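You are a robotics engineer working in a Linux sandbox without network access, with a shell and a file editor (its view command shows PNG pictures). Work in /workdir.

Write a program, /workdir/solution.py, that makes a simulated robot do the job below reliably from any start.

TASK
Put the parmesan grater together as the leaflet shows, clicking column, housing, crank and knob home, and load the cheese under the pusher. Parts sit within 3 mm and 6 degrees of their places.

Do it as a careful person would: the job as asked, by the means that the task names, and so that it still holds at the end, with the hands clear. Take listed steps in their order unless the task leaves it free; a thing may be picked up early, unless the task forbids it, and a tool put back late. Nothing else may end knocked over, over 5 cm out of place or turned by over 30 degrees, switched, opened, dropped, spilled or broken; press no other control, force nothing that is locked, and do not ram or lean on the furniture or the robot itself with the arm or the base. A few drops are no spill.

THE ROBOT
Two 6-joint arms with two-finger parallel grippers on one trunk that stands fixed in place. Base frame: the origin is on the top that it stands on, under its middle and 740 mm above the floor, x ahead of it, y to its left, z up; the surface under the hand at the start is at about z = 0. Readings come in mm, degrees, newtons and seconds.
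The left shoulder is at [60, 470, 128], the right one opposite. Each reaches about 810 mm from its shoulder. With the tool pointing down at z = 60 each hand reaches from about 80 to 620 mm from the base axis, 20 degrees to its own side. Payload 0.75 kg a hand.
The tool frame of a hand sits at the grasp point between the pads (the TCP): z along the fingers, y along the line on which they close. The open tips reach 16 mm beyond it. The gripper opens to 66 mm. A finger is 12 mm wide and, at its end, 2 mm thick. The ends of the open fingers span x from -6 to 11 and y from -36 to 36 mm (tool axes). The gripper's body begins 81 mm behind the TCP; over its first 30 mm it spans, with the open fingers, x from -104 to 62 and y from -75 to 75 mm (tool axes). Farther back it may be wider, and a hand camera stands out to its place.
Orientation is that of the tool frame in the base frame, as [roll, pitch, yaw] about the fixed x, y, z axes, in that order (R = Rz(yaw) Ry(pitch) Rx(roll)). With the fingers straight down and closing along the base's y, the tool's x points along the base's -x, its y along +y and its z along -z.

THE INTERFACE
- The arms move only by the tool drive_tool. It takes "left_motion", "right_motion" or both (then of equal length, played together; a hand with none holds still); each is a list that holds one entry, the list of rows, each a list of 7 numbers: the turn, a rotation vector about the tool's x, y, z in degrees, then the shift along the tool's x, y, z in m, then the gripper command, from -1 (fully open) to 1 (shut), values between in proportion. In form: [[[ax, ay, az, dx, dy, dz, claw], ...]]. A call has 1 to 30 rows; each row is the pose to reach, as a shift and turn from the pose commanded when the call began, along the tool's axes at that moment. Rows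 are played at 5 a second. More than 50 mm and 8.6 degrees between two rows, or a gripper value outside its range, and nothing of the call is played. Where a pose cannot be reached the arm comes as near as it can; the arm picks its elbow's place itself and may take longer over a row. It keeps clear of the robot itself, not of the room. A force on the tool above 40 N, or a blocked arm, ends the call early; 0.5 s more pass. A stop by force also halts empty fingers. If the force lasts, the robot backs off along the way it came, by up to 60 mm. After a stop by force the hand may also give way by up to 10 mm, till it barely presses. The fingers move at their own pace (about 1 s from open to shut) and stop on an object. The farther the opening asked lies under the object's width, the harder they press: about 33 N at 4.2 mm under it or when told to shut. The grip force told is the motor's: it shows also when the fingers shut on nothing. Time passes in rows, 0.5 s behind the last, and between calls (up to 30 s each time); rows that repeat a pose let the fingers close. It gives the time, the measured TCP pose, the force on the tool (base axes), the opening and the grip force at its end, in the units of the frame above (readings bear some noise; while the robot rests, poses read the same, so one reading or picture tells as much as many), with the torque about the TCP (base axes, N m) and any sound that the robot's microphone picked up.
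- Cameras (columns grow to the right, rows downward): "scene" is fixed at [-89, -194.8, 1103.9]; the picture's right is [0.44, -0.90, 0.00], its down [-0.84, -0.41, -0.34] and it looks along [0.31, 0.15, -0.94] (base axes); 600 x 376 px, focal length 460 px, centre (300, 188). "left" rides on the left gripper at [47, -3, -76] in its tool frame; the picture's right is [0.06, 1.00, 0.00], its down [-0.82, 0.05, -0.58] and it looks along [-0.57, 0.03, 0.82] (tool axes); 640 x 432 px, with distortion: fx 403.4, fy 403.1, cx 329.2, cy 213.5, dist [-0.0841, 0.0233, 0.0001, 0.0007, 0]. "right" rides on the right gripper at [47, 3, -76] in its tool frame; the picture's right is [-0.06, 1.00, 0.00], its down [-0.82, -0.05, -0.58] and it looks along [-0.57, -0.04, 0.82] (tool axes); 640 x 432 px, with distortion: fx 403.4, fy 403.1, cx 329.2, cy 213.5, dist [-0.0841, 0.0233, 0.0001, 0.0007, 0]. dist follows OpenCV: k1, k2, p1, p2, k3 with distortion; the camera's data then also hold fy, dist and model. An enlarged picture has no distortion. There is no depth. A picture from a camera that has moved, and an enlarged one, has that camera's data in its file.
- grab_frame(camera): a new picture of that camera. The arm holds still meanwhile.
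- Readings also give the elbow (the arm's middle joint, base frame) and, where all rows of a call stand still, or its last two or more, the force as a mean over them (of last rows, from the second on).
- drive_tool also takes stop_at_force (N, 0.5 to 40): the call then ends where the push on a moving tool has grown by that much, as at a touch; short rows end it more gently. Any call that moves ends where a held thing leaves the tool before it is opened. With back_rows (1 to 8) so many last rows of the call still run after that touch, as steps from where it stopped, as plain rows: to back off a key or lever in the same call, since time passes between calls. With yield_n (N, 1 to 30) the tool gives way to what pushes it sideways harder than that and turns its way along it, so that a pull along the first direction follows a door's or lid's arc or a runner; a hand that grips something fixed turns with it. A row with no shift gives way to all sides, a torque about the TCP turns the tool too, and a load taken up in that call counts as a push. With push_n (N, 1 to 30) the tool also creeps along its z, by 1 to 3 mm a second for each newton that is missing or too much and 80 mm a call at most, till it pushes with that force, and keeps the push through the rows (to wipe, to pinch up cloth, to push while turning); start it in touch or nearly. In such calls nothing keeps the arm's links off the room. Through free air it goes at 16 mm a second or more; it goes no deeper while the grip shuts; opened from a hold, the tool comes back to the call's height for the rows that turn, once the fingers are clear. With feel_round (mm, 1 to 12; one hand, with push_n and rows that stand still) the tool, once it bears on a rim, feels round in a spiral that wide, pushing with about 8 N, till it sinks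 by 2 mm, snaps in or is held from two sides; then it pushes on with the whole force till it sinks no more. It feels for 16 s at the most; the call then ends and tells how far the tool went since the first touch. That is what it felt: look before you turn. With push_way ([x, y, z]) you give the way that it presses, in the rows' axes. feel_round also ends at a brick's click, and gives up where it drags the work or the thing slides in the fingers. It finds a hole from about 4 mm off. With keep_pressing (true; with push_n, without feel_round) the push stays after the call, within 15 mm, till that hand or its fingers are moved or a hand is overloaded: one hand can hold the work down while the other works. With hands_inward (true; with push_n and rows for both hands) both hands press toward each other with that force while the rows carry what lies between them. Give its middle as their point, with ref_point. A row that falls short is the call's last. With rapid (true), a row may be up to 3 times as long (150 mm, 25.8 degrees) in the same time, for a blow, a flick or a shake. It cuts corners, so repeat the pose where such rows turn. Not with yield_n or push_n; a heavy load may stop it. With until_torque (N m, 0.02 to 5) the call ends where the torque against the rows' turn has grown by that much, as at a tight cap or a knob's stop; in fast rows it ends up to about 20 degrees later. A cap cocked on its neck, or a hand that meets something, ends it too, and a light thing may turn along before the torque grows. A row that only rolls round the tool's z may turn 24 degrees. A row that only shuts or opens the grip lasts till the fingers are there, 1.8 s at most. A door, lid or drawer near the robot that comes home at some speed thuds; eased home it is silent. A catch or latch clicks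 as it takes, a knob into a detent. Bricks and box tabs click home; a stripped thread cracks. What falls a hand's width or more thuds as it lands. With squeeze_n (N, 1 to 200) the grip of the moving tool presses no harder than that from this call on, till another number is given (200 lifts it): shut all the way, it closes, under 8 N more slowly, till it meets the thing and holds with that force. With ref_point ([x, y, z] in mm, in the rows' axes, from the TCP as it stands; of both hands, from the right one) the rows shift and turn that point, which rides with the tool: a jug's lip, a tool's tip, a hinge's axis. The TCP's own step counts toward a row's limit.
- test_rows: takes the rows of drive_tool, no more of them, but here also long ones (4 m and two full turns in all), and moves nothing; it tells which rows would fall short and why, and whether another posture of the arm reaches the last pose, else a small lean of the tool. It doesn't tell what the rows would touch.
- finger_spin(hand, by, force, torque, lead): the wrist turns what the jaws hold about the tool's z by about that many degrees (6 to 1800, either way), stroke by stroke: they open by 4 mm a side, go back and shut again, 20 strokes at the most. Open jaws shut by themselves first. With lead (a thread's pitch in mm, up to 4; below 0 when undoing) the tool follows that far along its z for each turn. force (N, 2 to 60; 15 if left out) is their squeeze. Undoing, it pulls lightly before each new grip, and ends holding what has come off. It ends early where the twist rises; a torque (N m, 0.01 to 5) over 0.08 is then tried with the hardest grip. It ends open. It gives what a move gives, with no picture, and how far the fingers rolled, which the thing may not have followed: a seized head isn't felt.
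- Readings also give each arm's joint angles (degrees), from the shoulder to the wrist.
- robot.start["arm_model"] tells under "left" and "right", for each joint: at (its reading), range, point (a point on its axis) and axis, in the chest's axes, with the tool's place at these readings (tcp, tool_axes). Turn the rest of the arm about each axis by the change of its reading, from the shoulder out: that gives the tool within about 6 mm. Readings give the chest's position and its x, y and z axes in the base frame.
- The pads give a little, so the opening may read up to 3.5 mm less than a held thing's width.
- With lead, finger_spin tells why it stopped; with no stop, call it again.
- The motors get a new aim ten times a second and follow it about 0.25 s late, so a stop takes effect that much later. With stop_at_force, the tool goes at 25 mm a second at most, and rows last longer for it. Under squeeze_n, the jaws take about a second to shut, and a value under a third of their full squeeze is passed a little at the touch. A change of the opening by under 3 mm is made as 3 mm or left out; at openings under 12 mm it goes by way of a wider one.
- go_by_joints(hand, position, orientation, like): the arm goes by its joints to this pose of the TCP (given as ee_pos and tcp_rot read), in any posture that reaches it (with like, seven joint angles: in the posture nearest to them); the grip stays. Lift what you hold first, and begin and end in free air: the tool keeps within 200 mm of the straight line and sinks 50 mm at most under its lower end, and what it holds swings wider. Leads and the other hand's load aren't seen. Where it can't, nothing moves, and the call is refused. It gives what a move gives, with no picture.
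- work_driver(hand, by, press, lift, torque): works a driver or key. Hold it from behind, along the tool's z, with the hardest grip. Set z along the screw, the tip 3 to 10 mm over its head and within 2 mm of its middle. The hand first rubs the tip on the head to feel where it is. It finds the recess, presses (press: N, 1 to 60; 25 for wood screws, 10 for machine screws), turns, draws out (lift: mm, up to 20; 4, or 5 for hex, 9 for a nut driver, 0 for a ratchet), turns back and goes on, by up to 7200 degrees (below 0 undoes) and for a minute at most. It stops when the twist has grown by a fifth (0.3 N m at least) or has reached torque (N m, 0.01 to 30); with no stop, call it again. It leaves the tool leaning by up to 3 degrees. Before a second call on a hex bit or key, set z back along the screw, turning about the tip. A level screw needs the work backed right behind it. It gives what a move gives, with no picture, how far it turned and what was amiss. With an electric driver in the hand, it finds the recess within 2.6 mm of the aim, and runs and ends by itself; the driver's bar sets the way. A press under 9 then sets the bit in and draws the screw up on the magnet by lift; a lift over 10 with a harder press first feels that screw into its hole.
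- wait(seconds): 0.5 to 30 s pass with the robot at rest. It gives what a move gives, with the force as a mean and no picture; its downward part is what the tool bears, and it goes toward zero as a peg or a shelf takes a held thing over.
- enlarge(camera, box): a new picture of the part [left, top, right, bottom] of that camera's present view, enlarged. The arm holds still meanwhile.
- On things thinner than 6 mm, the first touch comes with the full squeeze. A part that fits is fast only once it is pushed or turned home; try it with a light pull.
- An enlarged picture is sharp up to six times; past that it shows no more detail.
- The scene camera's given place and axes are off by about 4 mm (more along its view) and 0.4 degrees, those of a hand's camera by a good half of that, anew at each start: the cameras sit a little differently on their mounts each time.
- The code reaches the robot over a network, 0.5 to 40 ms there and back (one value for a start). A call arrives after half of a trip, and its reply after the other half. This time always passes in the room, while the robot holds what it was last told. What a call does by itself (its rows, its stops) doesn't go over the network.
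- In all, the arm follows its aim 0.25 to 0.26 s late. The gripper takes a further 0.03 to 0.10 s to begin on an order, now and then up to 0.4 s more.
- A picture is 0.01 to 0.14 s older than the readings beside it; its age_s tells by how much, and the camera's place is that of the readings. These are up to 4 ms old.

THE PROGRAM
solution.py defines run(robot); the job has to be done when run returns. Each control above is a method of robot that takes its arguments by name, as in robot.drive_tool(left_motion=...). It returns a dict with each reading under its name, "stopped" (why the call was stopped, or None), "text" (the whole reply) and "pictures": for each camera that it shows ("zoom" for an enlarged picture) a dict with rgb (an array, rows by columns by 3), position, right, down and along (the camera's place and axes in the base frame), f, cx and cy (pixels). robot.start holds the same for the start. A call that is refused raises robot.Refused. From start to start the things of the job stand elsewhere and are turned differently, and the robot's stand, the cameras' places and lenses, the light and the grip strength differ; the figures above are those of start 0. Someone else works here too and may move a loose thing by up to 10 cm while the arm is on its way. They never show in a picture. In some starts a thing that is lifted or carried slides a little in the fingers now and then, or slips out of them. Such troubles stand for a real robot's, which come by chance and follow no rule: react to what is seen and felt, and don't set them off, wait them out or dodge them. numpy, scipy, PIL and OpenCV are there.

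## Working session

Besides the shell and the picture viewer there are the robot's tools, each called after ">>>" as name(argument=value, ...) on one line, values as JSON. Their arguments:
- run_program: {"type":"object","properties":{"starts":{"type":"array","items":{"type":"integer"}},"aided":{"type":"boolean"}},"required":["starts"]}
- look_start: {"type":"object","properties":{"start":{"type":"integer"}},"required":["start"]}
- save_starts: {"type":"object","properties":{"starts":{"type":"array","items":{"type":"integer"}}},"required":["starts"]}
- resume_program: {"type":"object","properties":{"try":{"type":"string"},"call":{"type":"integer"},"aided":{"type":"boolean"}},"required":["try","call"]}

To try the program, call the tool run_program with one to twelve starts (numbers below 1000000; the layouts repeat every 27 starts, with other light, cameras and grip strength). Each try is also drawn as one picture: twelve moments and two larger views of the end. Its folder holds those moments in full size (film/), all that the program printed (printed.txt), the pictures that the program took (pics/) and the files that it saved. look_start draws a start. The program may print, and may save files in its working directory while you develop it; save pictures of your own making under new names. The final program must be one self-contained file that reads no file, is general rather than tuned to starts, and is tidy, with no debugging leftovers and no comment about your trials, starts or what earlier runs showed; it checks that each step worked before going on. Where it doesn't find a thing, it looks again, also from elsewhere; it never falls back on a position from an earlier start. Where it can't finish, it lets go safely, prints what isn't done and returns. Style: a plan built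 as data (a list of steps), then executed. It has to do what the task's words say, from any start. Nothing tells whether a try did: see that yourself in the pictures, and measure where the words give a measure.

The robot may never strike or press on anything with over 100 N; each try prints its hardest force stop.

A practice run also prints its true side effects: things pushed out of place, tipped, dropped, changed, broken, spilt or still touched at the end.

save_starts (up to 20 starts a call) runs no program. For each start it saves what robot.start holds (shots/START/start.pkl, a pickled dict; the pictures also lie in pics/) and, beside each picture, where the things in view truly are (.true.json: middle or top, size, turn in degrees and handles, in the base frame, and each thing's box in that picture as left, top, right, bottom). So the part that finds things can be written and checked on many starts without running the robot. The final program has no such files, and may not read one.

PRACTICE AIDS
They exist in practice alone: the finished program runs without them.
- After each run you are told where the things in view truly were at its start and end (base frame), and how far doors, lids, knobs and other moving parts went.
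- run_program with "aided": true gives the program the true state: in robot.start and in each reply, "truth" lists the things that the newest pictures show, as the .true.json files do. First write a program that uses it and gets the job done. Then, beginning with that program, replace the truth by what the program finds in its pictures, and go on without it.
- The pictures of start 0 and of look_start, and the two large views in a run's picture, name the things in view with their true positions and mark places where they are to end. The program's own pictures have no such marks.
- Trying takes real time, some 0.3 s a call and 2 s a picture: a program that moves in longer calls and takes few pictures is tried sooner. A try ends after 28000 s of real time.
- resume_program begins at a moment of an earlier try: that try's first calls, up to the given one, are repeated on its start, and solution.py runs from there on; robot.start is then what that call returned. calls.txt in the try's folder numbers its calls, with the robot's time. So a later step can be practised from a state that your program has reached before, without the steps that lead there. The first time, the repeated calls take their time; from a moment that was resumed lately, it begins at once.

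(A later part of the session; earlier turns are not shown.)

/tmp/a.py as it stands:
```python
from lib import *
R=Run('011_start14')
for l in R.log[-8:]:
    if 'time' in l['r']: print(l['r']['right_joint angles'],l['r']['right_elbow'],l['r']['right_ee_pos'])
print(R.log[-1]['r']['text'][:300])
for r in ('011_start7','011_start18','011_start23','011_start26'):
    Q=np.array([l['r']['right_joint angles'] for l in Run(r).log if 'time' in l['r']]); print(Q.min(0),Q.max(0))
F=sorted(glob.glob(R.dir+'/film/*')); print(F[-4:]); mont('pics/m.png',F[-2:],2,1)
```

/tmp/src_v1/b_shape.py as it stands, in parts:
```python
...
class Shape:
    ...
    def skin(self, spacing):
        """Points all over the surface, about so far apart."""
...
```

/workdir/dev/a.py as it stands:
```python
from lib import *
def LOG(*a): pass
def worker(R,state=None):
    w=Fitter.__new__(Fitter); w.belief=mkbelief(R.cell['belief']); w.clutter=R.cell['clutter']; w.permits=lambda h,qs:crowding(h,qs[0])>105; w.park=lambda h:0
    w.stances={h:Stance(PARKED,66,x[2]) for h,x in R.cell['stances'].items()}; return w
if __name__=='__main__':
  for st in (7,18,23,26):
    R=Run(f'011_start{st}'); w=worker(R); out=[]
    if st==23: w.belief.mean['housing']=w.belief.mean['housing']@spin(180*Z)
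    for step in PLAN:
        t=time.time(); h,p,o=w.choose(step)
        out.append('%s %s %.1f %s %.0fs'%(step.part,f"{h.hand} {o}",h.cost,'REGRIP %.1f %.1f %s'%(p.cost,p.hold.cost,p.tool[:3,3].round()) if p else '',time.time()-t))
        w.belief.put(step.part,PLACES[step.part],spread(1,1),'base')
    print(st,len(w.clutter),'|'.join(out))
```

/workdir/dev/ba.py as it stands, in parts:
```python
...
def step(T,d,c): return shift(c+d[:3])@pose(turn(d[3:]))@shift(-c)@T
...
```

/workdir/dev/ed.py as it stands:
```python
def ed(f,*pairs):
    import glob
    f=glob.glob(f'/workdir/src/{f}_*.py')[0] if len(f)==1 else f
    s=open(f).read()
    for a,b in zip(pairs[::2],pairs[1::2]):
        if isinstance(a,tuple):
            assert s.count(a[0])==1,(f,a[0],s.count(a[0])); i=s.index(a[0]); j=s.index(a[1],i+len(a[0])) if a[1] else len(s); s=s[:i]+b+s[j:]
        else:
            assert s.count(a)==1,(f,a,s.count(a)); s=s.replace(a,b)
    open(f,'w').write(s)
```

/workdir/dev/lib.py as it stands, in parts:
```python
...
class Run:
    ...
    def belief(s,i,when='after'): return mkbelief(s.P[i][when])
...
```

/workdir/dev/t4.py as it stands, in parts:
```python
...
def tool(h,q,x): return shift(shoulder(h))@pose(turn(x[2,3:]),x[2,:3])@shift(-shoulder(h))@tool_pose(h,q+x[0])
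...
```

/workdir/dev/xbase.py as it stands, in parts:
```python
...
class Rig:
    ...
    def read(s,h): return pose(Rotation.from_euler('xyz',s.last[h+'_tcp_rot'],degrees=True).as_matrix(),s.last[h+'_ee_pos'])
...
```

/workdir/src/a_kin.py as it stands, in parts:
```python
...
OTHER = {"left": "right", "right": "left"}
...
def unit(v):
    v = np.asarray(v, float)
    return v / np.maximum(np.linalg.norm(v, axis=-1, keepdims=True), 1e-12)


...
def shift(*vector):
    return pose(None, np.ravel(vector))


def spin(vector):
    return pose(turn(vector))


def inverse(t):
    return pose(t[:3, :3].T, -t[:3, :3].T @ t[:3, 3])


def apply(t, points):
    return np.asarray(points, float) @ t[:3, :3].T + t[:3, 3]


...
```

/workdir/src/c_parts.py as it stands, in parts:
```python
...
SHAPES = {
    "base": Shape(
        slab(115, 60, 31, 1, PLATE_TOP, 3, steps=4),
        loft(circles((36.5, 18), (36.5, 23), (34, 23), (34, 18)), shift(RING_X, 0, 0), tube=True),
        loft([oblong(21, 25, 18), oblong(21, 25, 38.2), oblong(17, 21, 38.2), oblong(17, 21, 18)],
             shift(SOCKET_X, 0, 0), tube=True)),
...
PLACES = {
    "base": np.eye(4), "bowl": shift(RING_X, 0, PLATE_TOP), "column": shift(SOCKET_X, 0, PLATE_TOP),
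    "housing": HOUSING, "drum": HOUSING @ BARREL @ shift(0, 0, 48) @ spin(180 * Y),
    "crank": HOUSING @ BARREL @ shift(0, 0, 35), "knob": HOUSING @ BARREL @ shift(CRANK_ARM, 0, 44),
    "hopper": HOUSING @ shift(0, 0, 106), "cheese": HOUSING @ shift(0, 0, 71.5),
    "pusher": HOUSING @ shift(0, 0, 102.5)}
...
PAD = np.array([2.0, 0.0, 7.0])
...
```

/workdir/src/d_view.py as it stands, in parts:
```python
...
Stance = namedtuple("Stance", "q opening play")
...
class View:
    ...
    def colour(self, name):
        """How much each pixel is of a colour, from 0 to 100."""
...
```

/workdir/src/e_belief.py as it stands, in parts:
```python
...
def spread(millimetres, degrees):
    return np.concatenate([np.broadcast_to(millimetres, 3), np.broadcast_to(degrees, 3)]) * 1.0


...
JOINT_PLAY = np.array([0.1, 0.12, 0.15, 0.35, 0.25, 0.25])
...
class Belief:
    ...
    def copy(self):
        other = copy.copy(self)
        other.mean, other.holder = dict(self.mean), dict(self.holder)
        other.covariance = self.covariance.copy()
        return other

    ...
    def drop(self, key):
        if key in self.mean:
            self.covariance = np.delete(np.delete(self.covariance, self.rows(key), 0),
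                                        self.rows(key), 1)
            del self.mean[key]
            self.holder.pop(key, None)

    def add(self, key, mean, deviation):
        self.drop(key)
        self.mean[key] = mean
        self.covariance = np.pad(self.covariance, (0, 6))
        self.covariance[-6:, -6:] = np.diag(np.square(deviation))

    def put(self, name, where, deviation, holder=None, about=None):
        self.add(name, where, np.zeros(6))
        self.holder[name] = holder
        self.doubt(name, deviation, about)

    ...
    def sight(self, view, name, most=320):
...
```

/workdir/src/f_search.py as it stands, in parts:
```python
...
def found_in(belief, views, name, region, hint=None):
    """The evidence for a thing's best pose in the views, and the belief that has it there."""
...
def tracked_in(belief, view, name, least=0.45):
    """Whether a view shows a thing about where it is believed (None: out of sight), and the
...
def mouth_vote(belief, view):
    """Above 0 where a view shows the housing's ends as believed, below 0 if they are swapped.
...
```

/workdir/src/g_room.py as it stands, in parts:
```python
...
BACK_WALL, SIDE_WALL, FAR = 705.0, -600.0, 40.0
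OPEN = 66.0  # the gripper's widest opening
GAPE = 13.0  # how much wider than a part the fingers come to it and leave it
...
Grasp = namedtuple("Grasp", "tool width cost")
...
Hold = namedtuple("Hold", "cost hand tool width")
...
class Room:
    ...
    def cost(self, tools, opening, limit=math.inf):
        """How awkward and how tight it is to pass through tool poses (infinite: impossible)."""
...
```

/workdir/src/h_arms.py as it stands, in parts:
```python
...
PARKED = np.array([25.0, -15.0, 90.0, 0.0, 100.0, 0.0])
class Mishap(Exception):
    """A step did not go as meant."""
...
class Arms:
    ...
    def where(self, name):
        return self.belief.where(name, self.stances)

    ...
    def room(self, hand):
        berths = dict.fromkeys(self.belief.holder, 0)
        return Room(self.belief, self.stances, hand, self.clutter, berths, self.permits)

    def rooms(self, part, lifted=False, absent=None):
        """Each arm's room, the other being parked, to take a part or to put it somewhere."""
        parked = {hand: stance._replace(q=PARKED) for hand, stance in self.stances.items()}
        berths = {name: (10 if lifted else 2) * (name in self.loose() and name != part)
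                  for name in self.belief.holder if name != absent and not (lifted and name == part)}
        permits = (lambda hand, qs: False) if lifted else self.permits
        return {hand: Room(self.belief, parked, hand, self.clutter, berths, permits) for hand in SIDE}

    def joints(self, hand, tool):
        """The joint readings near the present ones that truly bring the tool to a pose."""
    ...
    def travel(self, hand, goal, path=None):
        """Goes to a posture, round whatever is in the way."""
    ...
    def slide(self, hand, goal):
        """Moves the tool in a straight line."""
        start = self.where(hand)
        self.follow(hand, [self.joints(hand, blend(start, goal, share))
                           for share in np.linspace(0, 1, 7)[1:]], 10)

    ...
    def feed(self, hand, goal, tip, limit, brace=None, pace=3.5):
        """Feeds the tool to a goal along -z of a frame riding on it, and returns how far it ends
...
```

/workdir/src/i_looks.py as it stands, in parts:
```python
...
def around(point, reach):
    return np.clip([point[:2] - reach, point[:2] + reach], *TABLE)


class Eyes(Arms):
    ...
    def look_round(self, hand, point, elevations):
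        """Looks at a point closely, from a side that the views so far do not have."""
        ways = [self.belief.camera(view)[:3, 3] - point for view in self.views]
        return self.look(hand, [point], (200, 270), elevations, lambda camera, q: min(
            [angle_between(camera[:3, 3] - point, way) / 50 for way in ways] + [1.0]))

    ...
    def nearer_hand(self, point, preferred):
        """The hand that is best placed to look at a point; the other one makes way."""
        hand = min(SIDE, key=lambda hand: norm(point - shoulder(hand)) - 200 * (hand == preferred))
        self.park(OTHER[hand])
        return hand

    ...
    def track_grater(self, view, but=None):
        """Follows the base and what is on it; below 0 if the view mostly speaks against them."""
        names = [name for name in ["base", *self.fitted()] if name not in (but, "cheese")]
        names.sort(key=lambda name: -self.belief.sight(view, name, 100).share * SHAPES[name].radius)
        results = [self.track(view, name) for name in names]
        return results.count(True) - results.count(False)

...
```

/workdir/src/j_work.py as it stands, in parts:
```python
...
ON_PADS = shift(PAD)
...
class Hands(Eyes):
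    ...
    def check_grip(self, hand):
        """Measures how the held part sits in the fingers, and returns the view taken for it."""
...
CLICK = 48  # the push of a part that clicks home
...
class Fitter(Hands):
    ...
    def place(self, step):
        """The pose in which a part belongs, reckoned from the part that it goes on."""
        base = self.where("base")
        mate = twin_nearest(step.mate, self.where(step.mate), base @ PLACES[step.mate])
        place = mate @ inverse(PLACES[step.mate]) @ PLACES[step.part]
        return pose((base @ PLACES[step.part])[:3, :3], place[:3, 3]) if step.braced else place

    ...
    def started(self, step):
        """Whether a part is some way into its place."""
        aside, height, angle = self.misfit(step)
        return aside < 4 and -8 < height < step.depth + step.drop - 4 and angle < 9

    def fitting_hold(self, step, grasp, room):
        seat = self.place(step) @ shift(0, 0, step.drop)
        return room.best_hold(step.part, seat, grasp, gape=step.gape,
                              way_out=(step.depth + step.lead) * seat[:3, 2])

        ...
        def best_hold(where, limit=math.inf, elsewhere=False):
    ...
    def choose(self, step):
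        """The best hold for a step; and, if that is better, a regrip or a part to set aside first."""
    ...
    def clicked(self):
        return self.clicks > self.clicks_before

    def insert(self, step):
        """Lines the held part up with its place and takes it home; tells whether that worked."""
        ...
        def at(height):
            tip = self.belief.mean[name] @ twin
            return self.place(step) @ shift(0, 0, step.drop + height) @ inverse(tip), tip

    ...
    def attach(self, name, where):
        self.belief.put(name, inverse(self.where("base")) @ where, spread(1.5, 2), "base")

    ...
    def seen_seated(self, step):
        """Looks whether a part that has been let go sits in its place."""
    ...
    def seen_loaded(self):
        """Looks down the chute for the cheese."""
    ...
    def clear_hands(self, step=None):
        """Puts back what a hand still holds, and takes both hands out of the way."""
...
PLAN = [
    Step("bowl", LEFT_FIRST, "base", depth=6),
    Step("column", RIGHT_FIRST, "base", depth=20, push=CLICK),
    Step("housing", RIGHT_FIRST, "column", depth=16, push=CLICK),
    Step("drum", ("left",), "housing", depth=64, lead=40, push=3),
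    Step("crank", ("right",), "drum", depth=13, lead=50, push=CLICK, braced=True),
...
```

View /workdir/pics/m.png

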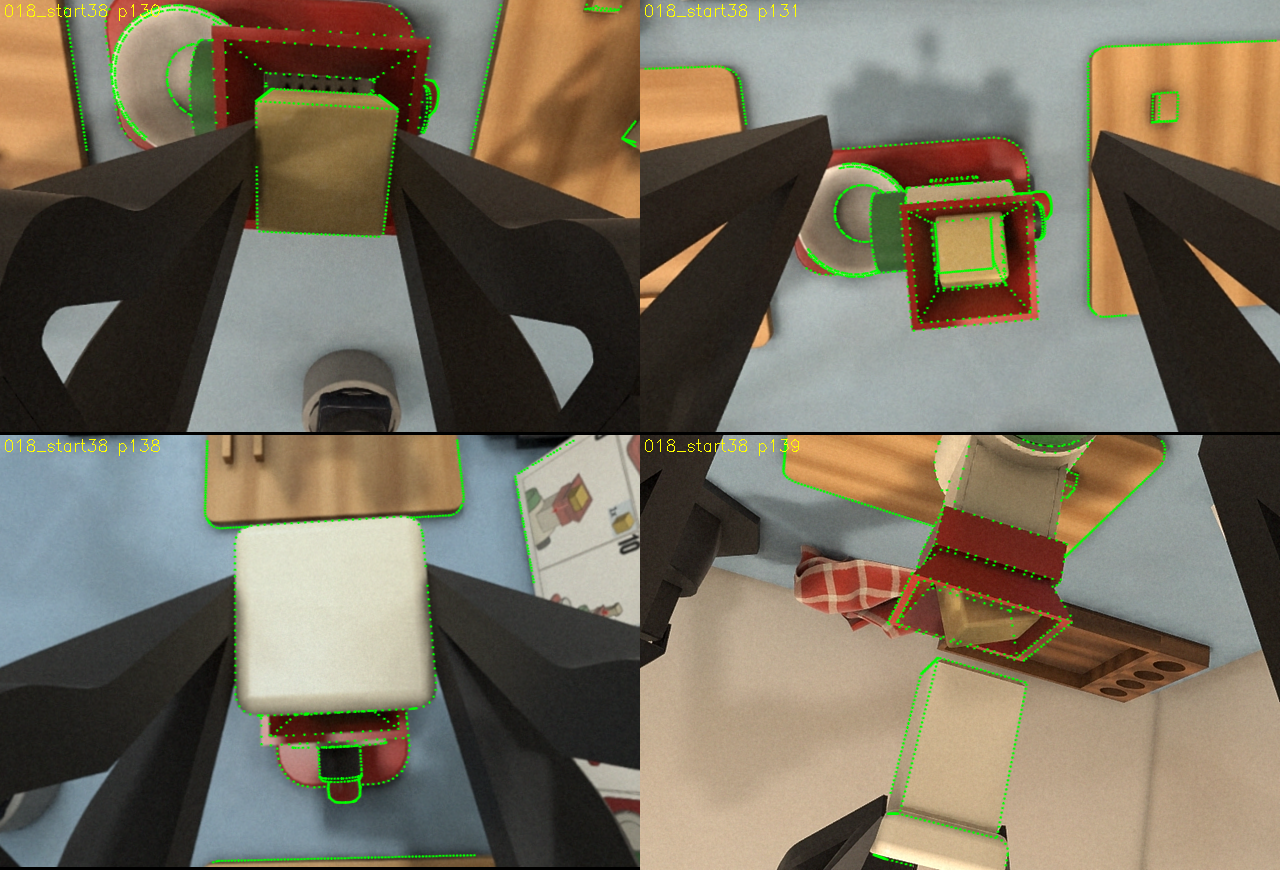

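```bash
cd /workdir; cat > /tmp/e.py <<'EOF'
import sys; sys.path.insert(0,'/workdir/dev')
from ed import ed
ed('d','''            "glossy black": lambda: np.maximum(rules["black"](), 0.55 * rules["pale"]()),
''','','''        r, g, b = cv2.split(''','''        if name == "glossy black":
            return np.maximum(self.colour("black"), np.uint8(0.55 * self.colour("pale")))
        r, g, b = cv2.split(''')
ed('c','''"cheese": [((0, 0, 28.5), Y, 31)],''','''"cheese": [((0, 0, 28.5), Y, 31), ((0, 0, 33), Y, 31)],''')
ed('f',('''def cheese_vote(belief, view):''','''def mouth_vote('''),'''def yellow_at(belief, view, points):
    """How much a view shows of the cheese's colour (0 to 1) at those points that are in sight."""
    camera = belief.camera(view)
    cells = view.cells(*apply(inverse(camera), points).T)
    hidden = belief.hidden(camera[:3, 3], points, view.stances, "cheese")
    return view.colour("shaded yellow").ravel()[cells[view.free.ravel()[cells] > hidden]] / 100


def cheese_vote(belief, view):
    """Above 0 where a view shows cheese down the chute, below 0 where it shows none."""
    top = [(x, y, 31) for x in range(-12, 13, 3) for y in range(-12, 13, 3)]
    yellow = yellow_at(belief, view, apply(belief.where("base") @ PLACES["cheese"], top))
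    return np.sum(2 * yellow - 1) / len(top)


def funnel_cover(belief, view):
    """The share of the hopper's inside that a view shows covered by cheese."""
    points = SHAPES["hopper"].skin(2.5)
    inside = points[(points[:, 2] > 18) & (np.abs(points[:, :2]).max(1) < 9.5 + 0.56 * points[:, 2])]
    yellow = yellow_at(belief, view, apply(belief.where("hopper"), inside))
    return yellow.sum() / (len(yellow) + 20)


''')
ed('g','''GAPE = 13.0  # how much wider than a part the fingers come to it and leave it
''','''# How much wider than a part the fingers come to it and leave it.
GAPES = {**dict.fromkeys([*PLACES, None], 13.0), "cheese": 7.0}
''',
'''    def hold(self, tool, width, way_out=FAR * Z, gape=GAPE, limit=math.inf):''','''    def hold(self, name, tool, width, way_out=FAR * Z, limit=math.inf):''',
'''        return Hold(lean + self.cost(tools, min(OPEN, width + gape), limit - lean), self.hand, tool, width)''',
'''        cost = self.cost(tools, min(OPEN, width + GAPES[name]), limit - lean)
        return Hold(lean + cost, self.hand, tool, width)''',
'''self.hold(where @ twin @ grasp.tool''','''self.hold(name, where @ twin @ grasp.tool''')
ed('h','''            if before - short < 0.35 * length:
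                force += 3.0''','''            if before - short < 0.35 * length:
                if short < 2:
                    break
                force += 3.0''')
ed('j','hold.width + GAPE)','hold.width + GAPES[name])',
'def let_go(self, hand, gape=GAPE):','def let_go(self, hand):',
'opening + gape + 1)','opening + GAPES[name] + 0.5)',
'''            cost += rooms[hold.hand].hold(there @ tool, hold.width, limit=min(best.cost - cost, 7)).cost''',
'''            cost += rooms[hold.hand].hold(name, there @ tool, hold.width,
                                          limit=min(best.cost - cost, 7)).cost''',
'''self.room(hand).hold(there @ inverse''','''self.room(hand).hold(name, there @ inverse''',
'''braced drop squeeze gape",
                  defaults=(25, 3, False, 0, 200, GAPE))''','''braced drop squeeze",
                  defaults=(25, 3, False, 0, 200))''',
'''        return room.best_hold(step.part, seat, grasp, gape=step.gape,
                              way_out=''','''        return room.best_hold(step.part, seat, grasp, way_out=''',
'self.let_go(hand, step.gape)','self.let_go(hand)',
'depth=18, push=0, drop=45, squeeze=5, gape=5','depth=8, lead=38, push=0, drop=41, squeeze=5',
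('''        if self.clicked() if step.push == CLICK else short < 3:''','''        if step.braced:
            self.let_go(OTHER'''),'''        (out, tip), clear = at(step.depth + 12), at(step.depth + step.lead)[0]
        if step.drop and short < 3:
            self.check_grip(hand)
            if self.started(step):
                return True
        elif self.clicked() if step.push == CLICK else short < 3:
            return True
        if self.stances[hand].opening < 1.5:
            raise Mishap(f"the {name} has slipped from the fingers")
        if self.feed(hand, out, tip @ spin(180 * X), 6, pace=6) > 10:
            return True
        self.slide(hand, clear)
        if brace:
            self.let_go(brace)
        self.check_grip(hand)
        return False

    def bring(self, step):
        """Carries the held part to just before its place."""
        name, hand = step.part, self.hand
        grasp = Grasp(inverse(self.belief.mean[name]), self.stances[hand].opening, 0)
        hold = self.fitting_hold(step, grasp, self.rooms(name, lifted=True)[hand])
        LOG("fit", name, hold.cost, "pad", apply(grasp[0], PAD), "z", grasp[0][:3, 2], "y", grasp[0][:3, 1])  # DEV
        if not hold.hand:
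            raise Mishap(f"the {name} cannot be fitted as it is held")
        before = shift((step.depth + step.lead) * self.place(step)[:3, 2]) @ hold.tool
        self.travel(hand, self.room(hand).joints(before))

    def fit(self, step):
        """Puts the held part into its place and lets go."""
        name, hand = step.part, self.hand
        for _ in range(3):
            if not self.started(step):
                self.bring(step)
            if self.insert(step):
                break
        else:
            raise Mishap(f"the {name} does not go in")
''',
('''    def seen_loaded(self):''','''    def clear_hands('''),'''    def seen_loaded(self):
        """Looks that the cheese has not stuck in the hopper, and that it lies down the chute."""
        place, vote, self.views = self.where("base") @ PLACES["cheese"], 0.0, []
        hand, stuck = self.nearer_hand(place[:3, 3], None), place @ shift(0, 0, 40)
        view = self.look_round(hand, apply(stuck, 20 * Z), (35, 55))
        self.track_grater(view)
        LOG("vote funnel", funnel_cover(self.belief, view))  # DEV
        if funnel_cover(self.belief, view) > 0.15:
            self.belief.put("cheese", stuck, spread(3, 3))
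            return False
        for _ in range(3):
            view = self.look_round(hand, apply(place, 31 * Z), (70, 90))
            self.track_grater(view)
            vote += cheese_vote(self.belief, view)
            LOG("vote cheese", vote)  # DEV
            if abs(vote) > 0.5:
                break
        if vote > 0:
            self.attach("cheese", place)
        return vote > 0

    def verify(self, step):
        good = self.seen_loaded() if step.part == "cheese" else self.seen_seated(step)
        if not good and not (step.push == CLICK and self.clicked()):
            self.belief.put(step.part, self.where(step.part), spread(3, 3))
            raise Mishap(f"the {step.part} does not sit in its place")

''')
EOF
python /tmp/e.py; grep -n GAPE src/*.py | cut -c1-120
cat > dev/ch.py <<'EOF'
from a import *
import re
for r in sorted(glob.glob('/workdir/runs/01[678]_*')):
    if not os.path.exists(r+'/log.pkl'): continue
    tr=open(r+'/trace.txt').read()
    if 'STEP pusher' not in tr: continue
    R=Run(r); ps=[int(p) for p in re.findall(r'track p(\d+) \w+ hopper',tr.split('inserted cheese')[1])][:6]; out=[]
    for p in ps:
        v,B=R.view(p),R.belief(p); d=B.camera(v)[:3,3]-apply(B.where('hopper'),25*Z)
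        out.append('%d:%.2f'%(np.degrees(np.arcsin(unit(d)[2])),funnel_cover(B,v)))
    print(r[-2:],*out)
R=Run('018_start38')
for ps in ([131,139],[139,141],[138,139]):
    B=R.belief(ps[-1]); V=[R.view(p) for p in ps]
    for v in V:
        for x in v.stances.values():
            if x.play not in B.mean: B.add(x.play,np.zeros(6),JOINT_PLAY)
        B=tracked_in(B,v,'hopper')[1]
    hint=B.where('base')@PLACES['cheese']@shift(0,0,40)
    sc,b=found_in(B,V,'cheese',around(hint[:3,3],60),hint); print(sc,apply(b.where('cheese'),15.5*Z)-apply(b.where('hopper'),16*Z),b.where('cheese')[2,:3])
    if ps[0]==131:
        w=worker(R); w.belief=b.copy(); w.belief.drop('pusher'); w.stances={h:Stance(PARKED,66,x.play) for h,x in V[-1].stances.items()}
        h,p,o=w.choose(PLAN[7]); print(h.cost,h.hand,p and p.cost,o, h.hand and (inverse(b.where('cheese'))@h.tool@ON_PADS)[:3,3])
EOF
cd dev; timeout 500 python ch.py
```

```text
src/g_room.py:9:GAPES = {**dict.fromkeys([*PLACES, None], 13.0), "cheese": 7.0}
src/g_room.py:220:        cost = self.cost(tools, min(OPEN, width + GAPES[name]), limit - lean)
src/j_work.py:25:        self.jaws[hand] = min(OPEN, hold.width + GAPES[name])
src/j_work.py:90:            self.set_jaws(hand, self.stances[hand].opening + GAPES[name] + 0.5)
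14 69:0.00 67:0.00 32:0.00 31:0.00 38:0.00 31:0.00
18 70:0.00 83:0.00 19:0.00 81:0.00 18:0.00 87:0.00
t3 78:0.07 24:0.27 24:0.25 49:0.00 24:0.00
t5 67:0.00 20:0.00 20:0.00 80:0.00 20:0.00
t7 70:0.00 83:0.00 21:0.00 83:0.00 21:0.00 86:0.00
28 67:0.00 82:0.00 19:0.00 80:0.00 19:0.00 80:0.00
37 68:0.05 19:0.33 19:0.00 83:0.00 19:0.00 56:0.00
40 67:0.00 81:0.00 22:0.00 81:0.00 22:0.00 81:0.00
42 84:0.00 81:0.00 20:0.00 80:0.00 20:0.00 79:0.00
48 82:0.00 82:0.00 19:0.00 81:0.00 19:0.00 80:0.00
49 76:0.03 67:0.00 23:0.00 23:0.00 82:0.00 22:0.00
50 67:0.00 23:0.00 23:0.00 80:0.00 22:0.00
53 67:0.00 65:0.00 19:0.00 64:0.00 19:0.00 63:0.10
73 73:0.00 18:0.00 18:0.00 80:0.00 19:0.00
33 72:0.00 82:0.00 20:0.00 81:0.00 20:0.00 79:0.00
37 75:0.00 67:0.00 30:0.00 55:0.00 30:0.00 54:0.00
38 73:0.04 81:0.00 21:0.29 82:0.00 21:0.25 81:0.01
44 73:0.00 67:0.00 20:0.00 64:0.00 20:0.00 62:0.00
52 82:0.00 18:0.00 18:0.00 81:0.00 19:0.00
0.4454659195297185 [ 5.56 -1.07  0.97] [ 0.05 -0.14  0.99]
6.334248534775659 left None None [-0.  0. 33.]
0.3081458684452325 [-11.43  50.67  -4.15] [-0.11 -0.42  0.9 ]
0.09499199997143752 [-0.29  0.08  3.89] [-0. -0.  1.]
```

```bash
cd /workdir && ls && wc -l src/*.py dev/*.py && cat src/j_work.py
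```

```text
dev
pics
runs
shots
solution.py
src
start0
   155 src/a_kin.py
   154 src/b_shape.py
   111 src/c_parts.py
   143 src/d_view.py
   228 src/e_belief.py
   252 src/f_search.py
   229 src/g_room.py
   301 src/h_arms.py
   316 src/i_looks.py
   537 src/j_work.py
    14 dev/a.py
     9 dev/b.py
    95 dev/ba.py
     6 dev/calls.py
    23 dev/ch.py
    23 dev/col.py
    77 dev/dims.py
    58 dev/dv.py
    10 dev/ed.py
    14 dev/final.py
   145 dev/kin.py
    48 dev/lib.py
    13 dev/loglib.py
    32 dev/mock.py
    17 dev/mont.py
    14 dev/peg.py
    17 dev/plot.py
    44 dev/pshapes.py
    19 dev/refind.py
    16 dev/s1.py
   102 dev/shape.py
     7 dev/show.py
    12 dev/t1.py
    15 dev/t10.py
    30 dev/t2.py
    19 dev/t3.py
    37 dev/t4.py
    16 dev/t5.py
    39 dev/t6.py
    13 dev/t7.py
     9 dev/t8.py
    14 dev/t9.py
    70 dev/trace.py
    14 dev/tstat.py
    38 dev/x1.py
    39 dev/x2.py
    13 dev/x3.py
    17 dev/x4.py
    14 dev/x5.py
    62 dev/xbase.py
  3700 total


# ----------------------------------------------------------------------------------------------
# Taking parts, turning them over and putting them down
# ----------------------------------------------------------------------------------------------
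ON_PADS = shift(PAD)
# How far a part may have moved between the pads: as a rule, after a slide, after a knock.
SLIPS = [spread([1.2, 0.6, 1.2], [1, 2, 1]), spread([5, 1, 5], [4, 14, 4]),
         spread([7, 2.5, 7], [8, 35, 8])]
# A put-down between two grips: how poor it is, the hold to take and the tool's pose to let go in.
Regrip = namedtuple("Regrip", "cost hold tool")


class Hands(Eyes):
    """Grips and releases parts, checking each by the opening and by the hand's camera."""

    def __init__(self, robot):
        super().__init__(robot)
        self.taken_at = {}  # the tool's pose in which each hand took what it holds
        self.engaged = set()  # the hands whose fingers are round something

    def grip(self, name, hold, squeeze=200):
        """Closes a hand on a part, looking on the way that it still is where it was."""
        hand, grasp = hold.hand, inverse(self.where(name)) @ hold.tool
        self.jaws[hand] = min(OPEN, hold.width + GAPES[name])
        self.travel(hand, self.room(hand).joints(hold.tool @ shift(0, 0, -STANDOFF)))
        self.engaged.add(hand)
        for back, slack in ((22, [2, 1.2, 4]), (0, [1.2, 0.8, 1.5]), (0, [2, 1.8, 2.2])):
            self.confirm(hand, name)
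            self.settle(hand, self.where(name) @ grasp @ shift(0, 0, -back), ON_PADS, spread(slack, 2))
        self.set_jaws(hand, 0.0, squeeze)
        LOG("grip", name, hand, "opening", self.stances[hand].opening, hold.width, self.stances[hand].q.round())  # DEV
        if not max(1.5, hold.width - 5) < self.stances[hand].opening < hold.width + 5:
            raise Mishap(f"the fingers did not close on the {name} as meant")

    def confirm(self, hand, name):
        view = self.snap(hand)
        self.take_bearings(view)
        for doubt in (0.5, 2.5):
            self.belief.doubt(name, spread(doubt, doubt))
            if self.track(view, name) is not False:
                return
        raise Mishap(f"the {name} is no longer where it was")

    def take(self, name, hold, squeeze):
        self.park(OTHER[hold.hand])
        pinch = inverse(self.where(name)) @ hold.tool @ ON_PADS
        self.grip(name, hold, squeeze)
        self.taken_at[hold.hand] = self.where(hold.hand)
        held = inverse(self.where(hold.hand)) @ self.where(name)
        self.belief.put(name, shift(-(held @ pinch)[1, 3] * Y) @ held, np.zeros(6), hold.hand)

    def lift(self, hand):
        """Lifts the held part by the clearest way."""
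        room, tool = self.room(hand), self.where(hand)

        def worth(way):
            qs, strain = room.strain([shift(length * way) @ tool for length in (12, 26, FAR)])
            if strain == math.inf:
                return -math.inf
            return 10 * way[2] + sum(min(room.clearance(q, self.stances[hand].opening), 6) for q in qs)

        ways = [Z] + [about_z(yaw) @ about_y(lean) @ Z for lean in (30, 60) for yaw in range(0, 360, 45)]
        self.slide(hand, shift(FAR * max(ways, key=worth)) @ tool)
        self.check_grip(hand)

    def check_grip(self, hand):
        """Measures how the held part sits in the fingers, and returns the view taken for it."""
        name, view = self.held(hand), self.snap(hand)
        pads, results = inverse(self.belief.mean[name]) @ ON_PADS, []
        for slip in SLIPS:
            trial = self.belief.copy()
            trial.doubt(name, slip, pads)
            seen, trial = tracked_in(trial, view, name)
            if seen:
                results.append((trial.support(view, name)[0] - 0.05 * len(results), trial))
        if not results or self.stances[hand].opening < 1.5:
            raise Mishap(f"the {name} is not to be seen in the fingers")
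        self.belief = max(results, key=lambda result: result[0])[1]
        GRIP(self, view, name, pads, results)  # DEV
        return view

    def let_go(self, hand):
        """Opens the fingers and draws them back."""
        name = self.held(hand)
        if name:
            self.belief.put(name, self.where(name), spread(2, 3))
        if self.jaws[hand] == 0:
            self.relax(hand)
            self.set_jaws(hand, self.stances[hand].opening + GAPES[name] + 0.5)
        self.engaged.discard(hand)
        self.slide(hand, self.where(hand) @ shift(0, 0, -STANDOFF))

    def put_down(self, hand, tool):
        """Lowers the held part to a pose of the tool, or until it rests, and lets go of it."""
        above, tip = shift(25 * Z) @ tool, pose(tool[:3, :3].T, PAD)
        if gap(self.where(hand), above)[0] > 50 or gap(self.where(hand), above)[1] > 10:
            self.travel(hand, self.room(hand).joints(shift(FAR * Z) @ tool))
        self.slide(hand, above)
        self.feed(hand, shift(-2.5 * Z) @ tool, tip, 3, pace=4.5)
        self.let_go(hand)

    def free_spots(self, name, room):
        """Level spots with space round them for a part, the nearest first."""
        rim = circles((0.75 * SHAPES[name].radius + 6, 0), sides=12)[0]
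        cells, spots = room.cells[room.cells[:, 2] < 150], []
        for spot in SPOTS[within(SPOTS, np.array([[130, -500], [500, 420]]))]:
            levels = room.floor(spot + rim)
            space = np.linalg.norm((cells - spot)[:, :2], axis=1).min() - SHAPES[name].radius
            if np.ptp(levels) == 0 and space > 20:
                spots.append((norm(spot - self.middle(name)) - 3 * min(space, 70), [*spot[:2], levels[0]]))
        return [spot for _, spot in sorted(spots)]

    def plan_regrip(self, name, onward):
        """The best way found to take a part and put it down; onward rates the pose it is left in."""
        where, shape, attitudes = self.where(name), SHAPES[name], []
        for room in self.rooms(name).values():
            for grasp in grasps(name):
                hold = room.best_hold(name, where, grasp, 12.0)
                for twin, up in itertools.product(TWINS[name], RESTS[name] if hold.hand else []):
                    tool = twin @ grasp.tool
                    if up @ tool[:3, 2] < -0.2 and abs(up @ tool[:3, 1]) < 0.75:
                        doubt = hold.cost + 6 * abs(up @ tool[:3, 1]) + 2 * up @ tool[:3, 2] - up[2]
                        attitudes.append((math.exp(-doubt / 2), hold, pose(upright(up)), tool))
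        rooms = self.rooms(name, lifted=True)
        spots, best = self.free_spots(name, rooms["right"]), Regrip(math.inf, None, None)
        if not attitudes or not spots:
            return best
        odds, rated = np.array([attitude[0] for attitude in attitudes]), 0
        for i in RANDOM.choice(len(odds), 1500, p=odds / odds.sum()):
            _, hold, rest, tool = attitudes[i]
            spot = spots[int(len(spots) * RANDOM.uniform() ** 2)]
            middle, lowest = apply(rest, shape.middle), apply(rest, shape.corners)[:, 2].min()
            there = (shift(spot) @ spin(RANDOM.uniform(0, 360) * Z)
                     @ shift(-middle[0], -middle[1], -lowest) @ rest)
            cost = hold.cost + norm(spot - self.middle(name)) / 200
            cost += rooms[hold.hand].hold(name, there @ tool, hold.width,
                                          limit=min(best.cost - cost, 7)).cost
            if cost < best.cost:
                best = cheapest([best, Regrip(cost + onward(there, best.cost - cost), hold, there @ tool)])
                rated += 1
                if rated == 50:
                    break
        return best

    def regrip(self, name, plan, squeeze):
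        hand = plan.hold.hand
        there = plan.tool @ inverse(plan.hold.tool) @ self.where(name)
        LOG("regrip", name, hand, plan.cost, there[:3, 3].round(), "up", there[2, :3])  # DEV
        self.take(name, plan.hold, squeeze)
        self.lift(hand)
        hold = self.room(hand).hold(name, there @ inverse(self.belief.mean[name]), plan.hold.width)
        self.put_down(hand, hold.tool if hold.cost < math.inf else plan.tool)


# ----------------------------------------------------------------------------------------------
# Fitting the parts
# ----------------------------------------------------------------------------------------------
# A step of the leaflet. hands: those that may do it; mate: the part that it goes on; depth: how far
# it goes in (mm); lead: from how far before that it is lined up; push: the most force (N) that takes
# it home; braced: the other hand holds the drum against the push; drop: how high over its place it
# is let go.
Step = namedtuple("Step", "part hands mate depth lead push braced drop squeeze",
                  defaults=(25, 3, False, 0, 200))
CLICK = 48  # the push of a part that clicks home
ATTEMPTS, TIME_LIMIT = 9, 3600


class Fitter(Hands):
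    """Carries out the leaflet's steps, and tries again when one goes wrong."""

    def __init__(self, robot):
        super().__init__(robot)
        self.clicks_before = 0
        self.hand = "left"  # the hand that does the present step

    def place(self, step):
        """The pose in which a part belongs, reckoned from the part that it goes on."""
        base = self.where("base")
        mate = twin_nearest(step.mate, self.where(step.mate), base @ PLACES[step.mate])
        place = mate @ inverse(PLACES[step.mate]) @ PLACES[step.part]
        return pose((base @ PLACES[step.part])[:3, :3], place[:3, 3]) if step.braced else place

    def misfit(self, step):
        """How far a part is from its place: to the side and along its axis (mm), and in degrees."""
        place = self.place(step)
        where = twin_nearest(step.part, self.where(step.part), place)
        offset = (inverse(place) @ where)[:3, 3]
        return norm(offset[:2]), offset[2], gap(where, place)[1]

    def started(self, step):
        """Whether a part is some way into its place."""
        aside, height, angle = self.misfit(step)
        return aside < 4 and -8 < height < step.depth + step.drop - 4 and angle < 9

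    def fitting_hold(self, step, grasp, room):
        seat = self.place(step) @ shift(0, 0, step.drop)
        return room.best_hold(step.part, seat, grasp, way_out=(step.depth + step.lead) * seat[:3, 2])

    def planner(self, step, absent=None):
        """A function that gives the best hold, on a part at a pose, with which it can be fitted."""
        rooms = {lifted: self.rooms(step.part, lifted, absent) for lifted in (False, True)}
        usable = [(grasp.cost + self.fitting_hold(step, grasp, rooms[True][hand]).cost, hand, grasp)
                  for hand in step.hands for grasp in grasps(step.part)]
        usable.sort(key=lambda option: option[0])

        def best_hold(where, limit=math.inf, elsewhere=False):
            best = NO_HOLD
            for cost, hand, grasp in usable:
                spare = min(limit, best.cost) - cost
                if spare > 0:
                    hold = rooms[elsewhere][hand].best_hold(step.part, where, grasp, spare)
                    best = cheapest([best, hold._replace(cost=hold.cost + cost)])
            return best

        return best_hold

    def choose(self, step):
        """The best hold for a step; and, if that is better, a regrip or a part to set aside first."""
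        name, where, best_hold = step.part, self.where(step.part), self.planner(step)
        hold = best_hold(where)
        if hold.cost < 6 or (hold.hand and self.started(step)):
            return hold, None, None
        plan = self.plan_regrip(name, lambda there, limit: min(
            best_hold(there, min(limit, 20), True).cost, 30 - 8 * there[2, 2]))
        options = [(hold.cost, None, None), (plan.cost + 2, plan, None)]
        for other in self.loose():
            distance = min(norm((self.middle(other) - point)[:2])
                           for point in (self.middle(name), self.place(step)[:3, 3]))
            if other != name and distance < 170:
                cost = self.planner(step, other)(where).cost + 4
                options.append((min(cost, 40 + distance), None, other))
        return hold, *cheapest(options)[1:]

    def set_aside(self, name, step):
        """Moves a part away from where a step's part lies and from where that goes."""
        own = next(later for later in PLAN if later.part == name)
        points = np.array([self.middle(step.part), self.place(step)[:3, 3]])[:, :2]
        self.locate(name, own.hands[0])
        plan = self.plan_regrip(name, lambda there, limit: 4 * (1 - there[2, 2]) + 20 * ramp(
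            np.linalg.norm(points - there[:2, 3], axis=1).min(), 190, 100))
        if not plan.hold:
            raise Mishap(f"the {name} is in the way of the {step.part}")
        self.regrip(name, plan, own.squeeze)

    def fetch(self, step):
        """Gets a part into a hand in a grip that it can be fitted with."""
        for _ in range(4):
            self.locate(step.part, step.hands[0])
            if self.started(step) and step.push != CLICK and self.sits(step):
                return
            hold, plan, obstacle = self.choose(step)
            LOG("hold", step.part, hold.hand, hold.cost, hold.tool[:3, 2] if hold.hand else "", obstacle)  # DEV
            if obstacle:
                self.set_aside(obstacle, step)
            elif plan:
                self.regrip(step.part, plan, step.squeeze)
            elif hold.hand:
                self.hand = hold.hand
                self.take(step.part, hold, step.squeeze)
                if not self.started(step):
                    self.lift(hold.hand)
                return
            else:
                raise Mishap(f"there is no way to take hold of the {step.part}")
        raise Mishap(f"the {step.part} does not come to lie as it should")

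    def post_watcher(self, step):
        """Brings the other hand's camera to where it sees the part go in from the side."""
        watcher, mouth = OTHER[self.hand], apply(self.place(step), (step.depth + step.drop) * Z)
        own = (self.where(self.hand) @ self.belief.mean[self.hand, "mount"])[:3, 3] - mouth
        try:
            self.go_to_view(watcher, [mouth], (220, 320), (20, 50), lambda camera, q: norm(
                np.cross(unit(own), unit(camera[:3, 3] - mouth))))
        except Mishap:
            return None
        return watcher

    def watch(self, step, watcher):
        """Measures a held part against the grater."""
        self.belief.doubt("base", spread([0.4, 0.4, 0], [0, 0, 0.15]))
        seen = self.track_grater(self.check_grip(self.hand))
        if watcher:
            view = self.snap(watcher, apply(self.place(step), (step.depth + step.drop + 20) * Z), 80)
            seen += self.track_grater(view)
            self.track(view, step.part)
        if seen < 0:
            raise Mishap(f"the {step.mate} is not where it was")

    def brace(self, hand):
        """Takes hold of the drum's collar and holds the drum home."""
        room, hold = self.room(hand), NO_HOLD
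        for grasp in grasps("drum"):
            option = room.best_hold("drum", self.where("drum"), grasp, hold.cost - grasp.cost, way_out=0 * Z)
            hold = cheapest([hold, option._replace(cost=option.cost + grasp.cost)])
        if not hold.hand:
            raise Mishap("there is no way to hold the drum")
        self.grip("drum", hold)
        tip = inverse(self.where(hand)) @ self.where("drum")
        out = self.misfit(next(step for step in PLAN if step.part == "drum"))[1]
        if out > 1.2 and "crank" not in self.fitted():
            self.feed(hand, self.where("drum") @ shift(0, 0, -out - 1) @ inverse(tip), tip, 3)
            self.belief.put("drum", inverse(self.where("base")) @ self.where(hand) @ tip,
                            spread(0.5, 0.5), "base")
        self.belief.doubt("drum", spread(0.6, 0.5))
        if "crank" in self.fitted():
            self.belief.doubt("crank", spread(0.6, [0.5, 0.5, 2]), np.eye(4))

    def clicked(self):
        return self.clicks > self.clicks_before

    def insert(self, step):
        """Lines the held part up with its place and takes it home; tells whether that worked."""
        name, hand, other = step.part, self.hand, OTHER[self.hand]
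        twin = inverse(self.where(name)) @ twin_nearest(name, self.where(name), self.place(step))
        brace = other if step.braced else None

        def at(height):
            tip = self.belief.mean[name] @ twin
            return self.place(step) @ shift(0, 0, step.drop + height) @ inverse(tip), tip

        if self.started(step):
            if brace:
                self.brace(brace)
        else:
            watcher = self.post_watcher(step)
            self.watch(step, watcher)
            if brace:
                self.brace(brace)
                watcher = None
                self.watch(step, watcher)
            self.settle(hand, *at(step.depth + 15), spread([2, 2, 4], 1.5))
            self.watch(step, watcher)
            for height in (11, 7):
                self.settle(hand, *at(step.depth + height), spread([3, 3, 1], 1.5), tries=1)
            self.watch(step, None)
            self.settle(hand, *at(step.depth + 3.5), IN_LINE)
        try:
            short = self.feed(hand, *at(3.5), 9, brace, pace=5 if step.depth > 50 else 3.5)
            if short < 3 and not self.clicked():
                self.feed(hand, *at(-10 if step.push == CLICK else -2.5 if step.push else 0),
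                          step.push, brace)
        except Mishap:
            short = math.inf
        self.relax(*self.engaged)
        LOG("inserted", name, np.array(self.misfit(step)), short, self.clicked())  # DEV
        (out, tip), clear = at(step.depth + 12), at(step.depth + step.lead)[0]
        if step.drop and short < 3:
            self.check_grip(hand)
            if self.started(step):
                return True
        elif self.clicked() if step.push == CLICK else short < 3:
            return True
        if self.stances[hand].opening < 1.5:
            raise Mishap(f"the {name} has slipped from the fingers")
        if self.feed(hand, out, tip @ spin(180 * X), 6, pace=6) > 10:
            return True
        self.slide(hand, clear)
        if brace:
            self.let_go(brace)
        self.check_grip(hand)
        return False

    def bring(self, step):
        """Carries the held part to just before its place."""
        name, hand = step.part, self.hand
        grasp = Grasp(inverse(self.belief.mean[name]), self.stances[hand].opening, 0)
        hold = self.fitting_hold(step, grasp, self.rooms(name, lifted=True)[hand])
        LOG("fit", name, hold.cost, "pad", apply(grasp[0], PAD), "z", grasp[0][:3, 2], "y", grasp[0][:3, 1])  # DEV
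        if not hold.hand:
            raise Mishap(f"the {name} cannot be fitted as it is held")
        before = shift((step.depth + step.lead) * self.place(step)[:3, 2]) @ hold.tool
        self.travel(hand, self.room(hand).joints(before))

    def fit(self, step):
        """Puts the held part into its place and lets go."""
        name, hand = step.part, self.hand
        for _ in range(3):
            if not self.started(step):
                self.bring(step)
            if self.insert(step):
                break
        else:
            raise Mishap(f"the {name} does not go in")
        if step.braced:
            self.let_go(OTHER[hand])
            self.belief.doubt("drum", spread(0.7, 0.7))
        if name == "knob":
            self.plumb_crank()
        self.attach(name, shift(-step.drop * Z) @ self.where(name))
        self.let_go(hand)
        if step.braced:
            self.belief.doubt("crank", spread(0.7, [1, 1, 4]), np.eye(4))

    def attach(self, name, where):
        self.belief.put(name, inverse(self.where("base")) @ where, spread(1.5, 2), "base")

    def plumb_crank(self):
        """Swings the crank by its knob until it hangs straight down."""
        axle = self.where("base") @ PLACES["crank"]
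        down, aside, _ = (inverse(axle) @ self.where("knob"))[:3, 3]
        swing = axle @ spin(-math.degrees(math.atan2(aside, down)) * Z) @ inverse(axle)
        LOG("plumb", aside)  # DEV
        self.settle(self.hand, swing @ self.where(self.hand), ON_PADS, spread(0.8, 1.5), tries=3)
        self.attach("crank", swing @ self.where("crank"))

    def sits(self, step):
        aside, height, angle = self.misfit(step)
        LOG("sits", step.part, aside, height, angle)  # DEV
        return aside < 3.5 and abs(height) < 3 and angle < 5.5

    def seen_seated(self, step):
        """Looks whether a part that has been let go sits in its place."""
        name, hand, seen, self.views = step.part, self.hand, False, []
        for look in range(4):
            if look < 2:
                view = self.snap(OTHER[hand], self.middle(name), 90) if look else self.snap(hand)
            else:
                self.park(OTHER[hand])
                view = self.look_round(hand, self.middle(name), (25, 60))
            self.track_grater(view, but=name)
            seen |= bool(self.track(view, name))
            if look and seen and self.sits(step):
                return True
        return False

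    def seen_loaded(self):
        """Looks that the cheese has not stuck in the hopper, and that it lies down the chute."""
        place, vote, self.views = self.where("base") @ PLACES["cheese"], 0.0, []
        hand, stuck = self.nearer_hand(place[:3, 3], None), place @ shift(0, 0, 40)
        view = self.look_round(hand, apply(stuck, 20 * Z), (35, 55))
        self.track_grater(view)
        LOG("vote funnel", funnel_cover(self.belief, view))  # DEV
        if funnel_cover(self.belief, view) > 0.15:
            self.belief.put("cheese", stuck, spread(3, 3))
            return False
        for _ in range(3):
            view = self.look_round(hand, apply(place, 31 * Z), (70, 90))
            self.track_grater(view)
            vote += cheese_vote(self.belief, view)
            LOG("vote cheese", vote)  # DEV
            if abs(vote) > 0.5:
                break
        if vote > 0:
            self.attach("cheese", place)
        return vote > 0

    def verify(self, step):
        good = self.seen_loaded() if step.part == "cheese" else self.seen_seated(step)
        if not good and not (step.push == CLICK and self.clicked()):
            self.belief.put(step.part, self.where(step.part), spread(3, 3))
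            raise Mishap(f"the {step.part} does not sit in its place")

    def clear_hands(self, step=None):
        """Puts back what a hand still holds, and takes both hands out of the way."""
        for hand in sorted(self.engaged, key=lambda hand: bool(self.held(hand))):
            name = self.held(hand)
            if name:
                self.relax(hand)
            own = step is not None and name == step.part
            if name and self.stances[hand].opening < 1.5:
                fallen = shift(0, 0, 6 - apply(self.where(name), SHAPES[name].corners)[:, 2].min())
                over = own and self.misfit(step)[0] < 10 and (self.place(step)[2, 2] > 0.9
                                                             or self.started(step))
                self.belief.put(name, self.place(step) if over else fallen @ self.where(name), spread(3, 3))
            elif name and not (own and self.started(step)):
                self.put_down(hand, self.taken_at[hand])
                continue
            self.let_go(hand)
        for hand in SIDE:
            self.park(hand)

    def assemble(self, step, again):
        """One attempt at a step."""
        if again:
            self.check_grater()
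            if step.part == "cheese" and self.seen_loaded():
                return
        if self.belief.holder.get(step.part) != "base":
            if not (step.push == CLICK and self.clicked() and self.started(step)):
                self.clicks_before = self.clicks
                self.fetch(step)
            if self.held(self.hand):
                self.fit(step)
            else:
                self.attach(step.part, self.where(step.part))
        self.verify(step)

    def persist(self, step=None):
        """Surveys the table or carries out a step, trying again after a mishap."""
        self.clicks_before = self.clicks
        for attempt in range(ATTEMPTS):
            try:
                if step or attempt:
                    self.clear_hands(step)
                if self.reading["time"] > TIME_LIMIT:
                    break
                self.assemble(step, attempt > 0) if step else self.survey()
                return True
            except Mishap as mishap:
                LOG("MISHAP", mishap, _tb.extract_tb(mishap.__traceback__)[-1].name, ">".join(f.name for f in _tb.extract_tb(mishap.__traceback__)[1:] if f.name[0] != "_"))  # DEV
                print(f"{step.part if step else 'survey'}: {mishap}")
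        return False

    def withdraw(self, step):
        for _ in range(3):
            try:
                return self.clear_hands(step)
            except Mishap as mishap:
                print(f"withdrawing: {mishap}")


LEFT_FIRST, RIGHT_FIRST = ("left", "right"), ("right", "left")
PLAN = [
    Step("bowl", LEFT_FIRST, "base", depth=6),
    Step("column", RIGHT_FIRST, "base", depth=20, push=CLICK),
    Step("housing", RIGHT_FIRST, "column", depth=16, push=CLICK),
    Step("drum", ("left",), "housing", depth=64, lead=40, push=3),
    Step("crank", ("right",), "drum", depth=13, lead=50, push=CLICK, braced=True),
    Step("knob", ("right",), "crank", depth=18, lead=45, push=CLICK, braced=True),
    Step("hopper", RIGHT_FIRST, "housing", depth=12),
    Step("cheese", LEFT_FIRST, "housing", depth=8, lead=38, push=0, drop=41, squeeze=5),
    Step("pusher", RIGHT_FIRST, "housing", depth=24, lead=35, push=0, drop=1.5),
]


def run(robot):
    fitter, done, step = Fitter(robot), [], None
    if RESUME(fitter) or fitter.persist():
        for step in PLAN:
            if SAVE(fitter, step): continue  # DEV
            if not fitter.persist(step):
                break
            done.append(step)
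    fitter.withdraw(step)
    left = [step.part for step in PLAN if step not in done]
    print("Not done: " + ", ".join(left) if left else "The grater is put together and loaded.")
```

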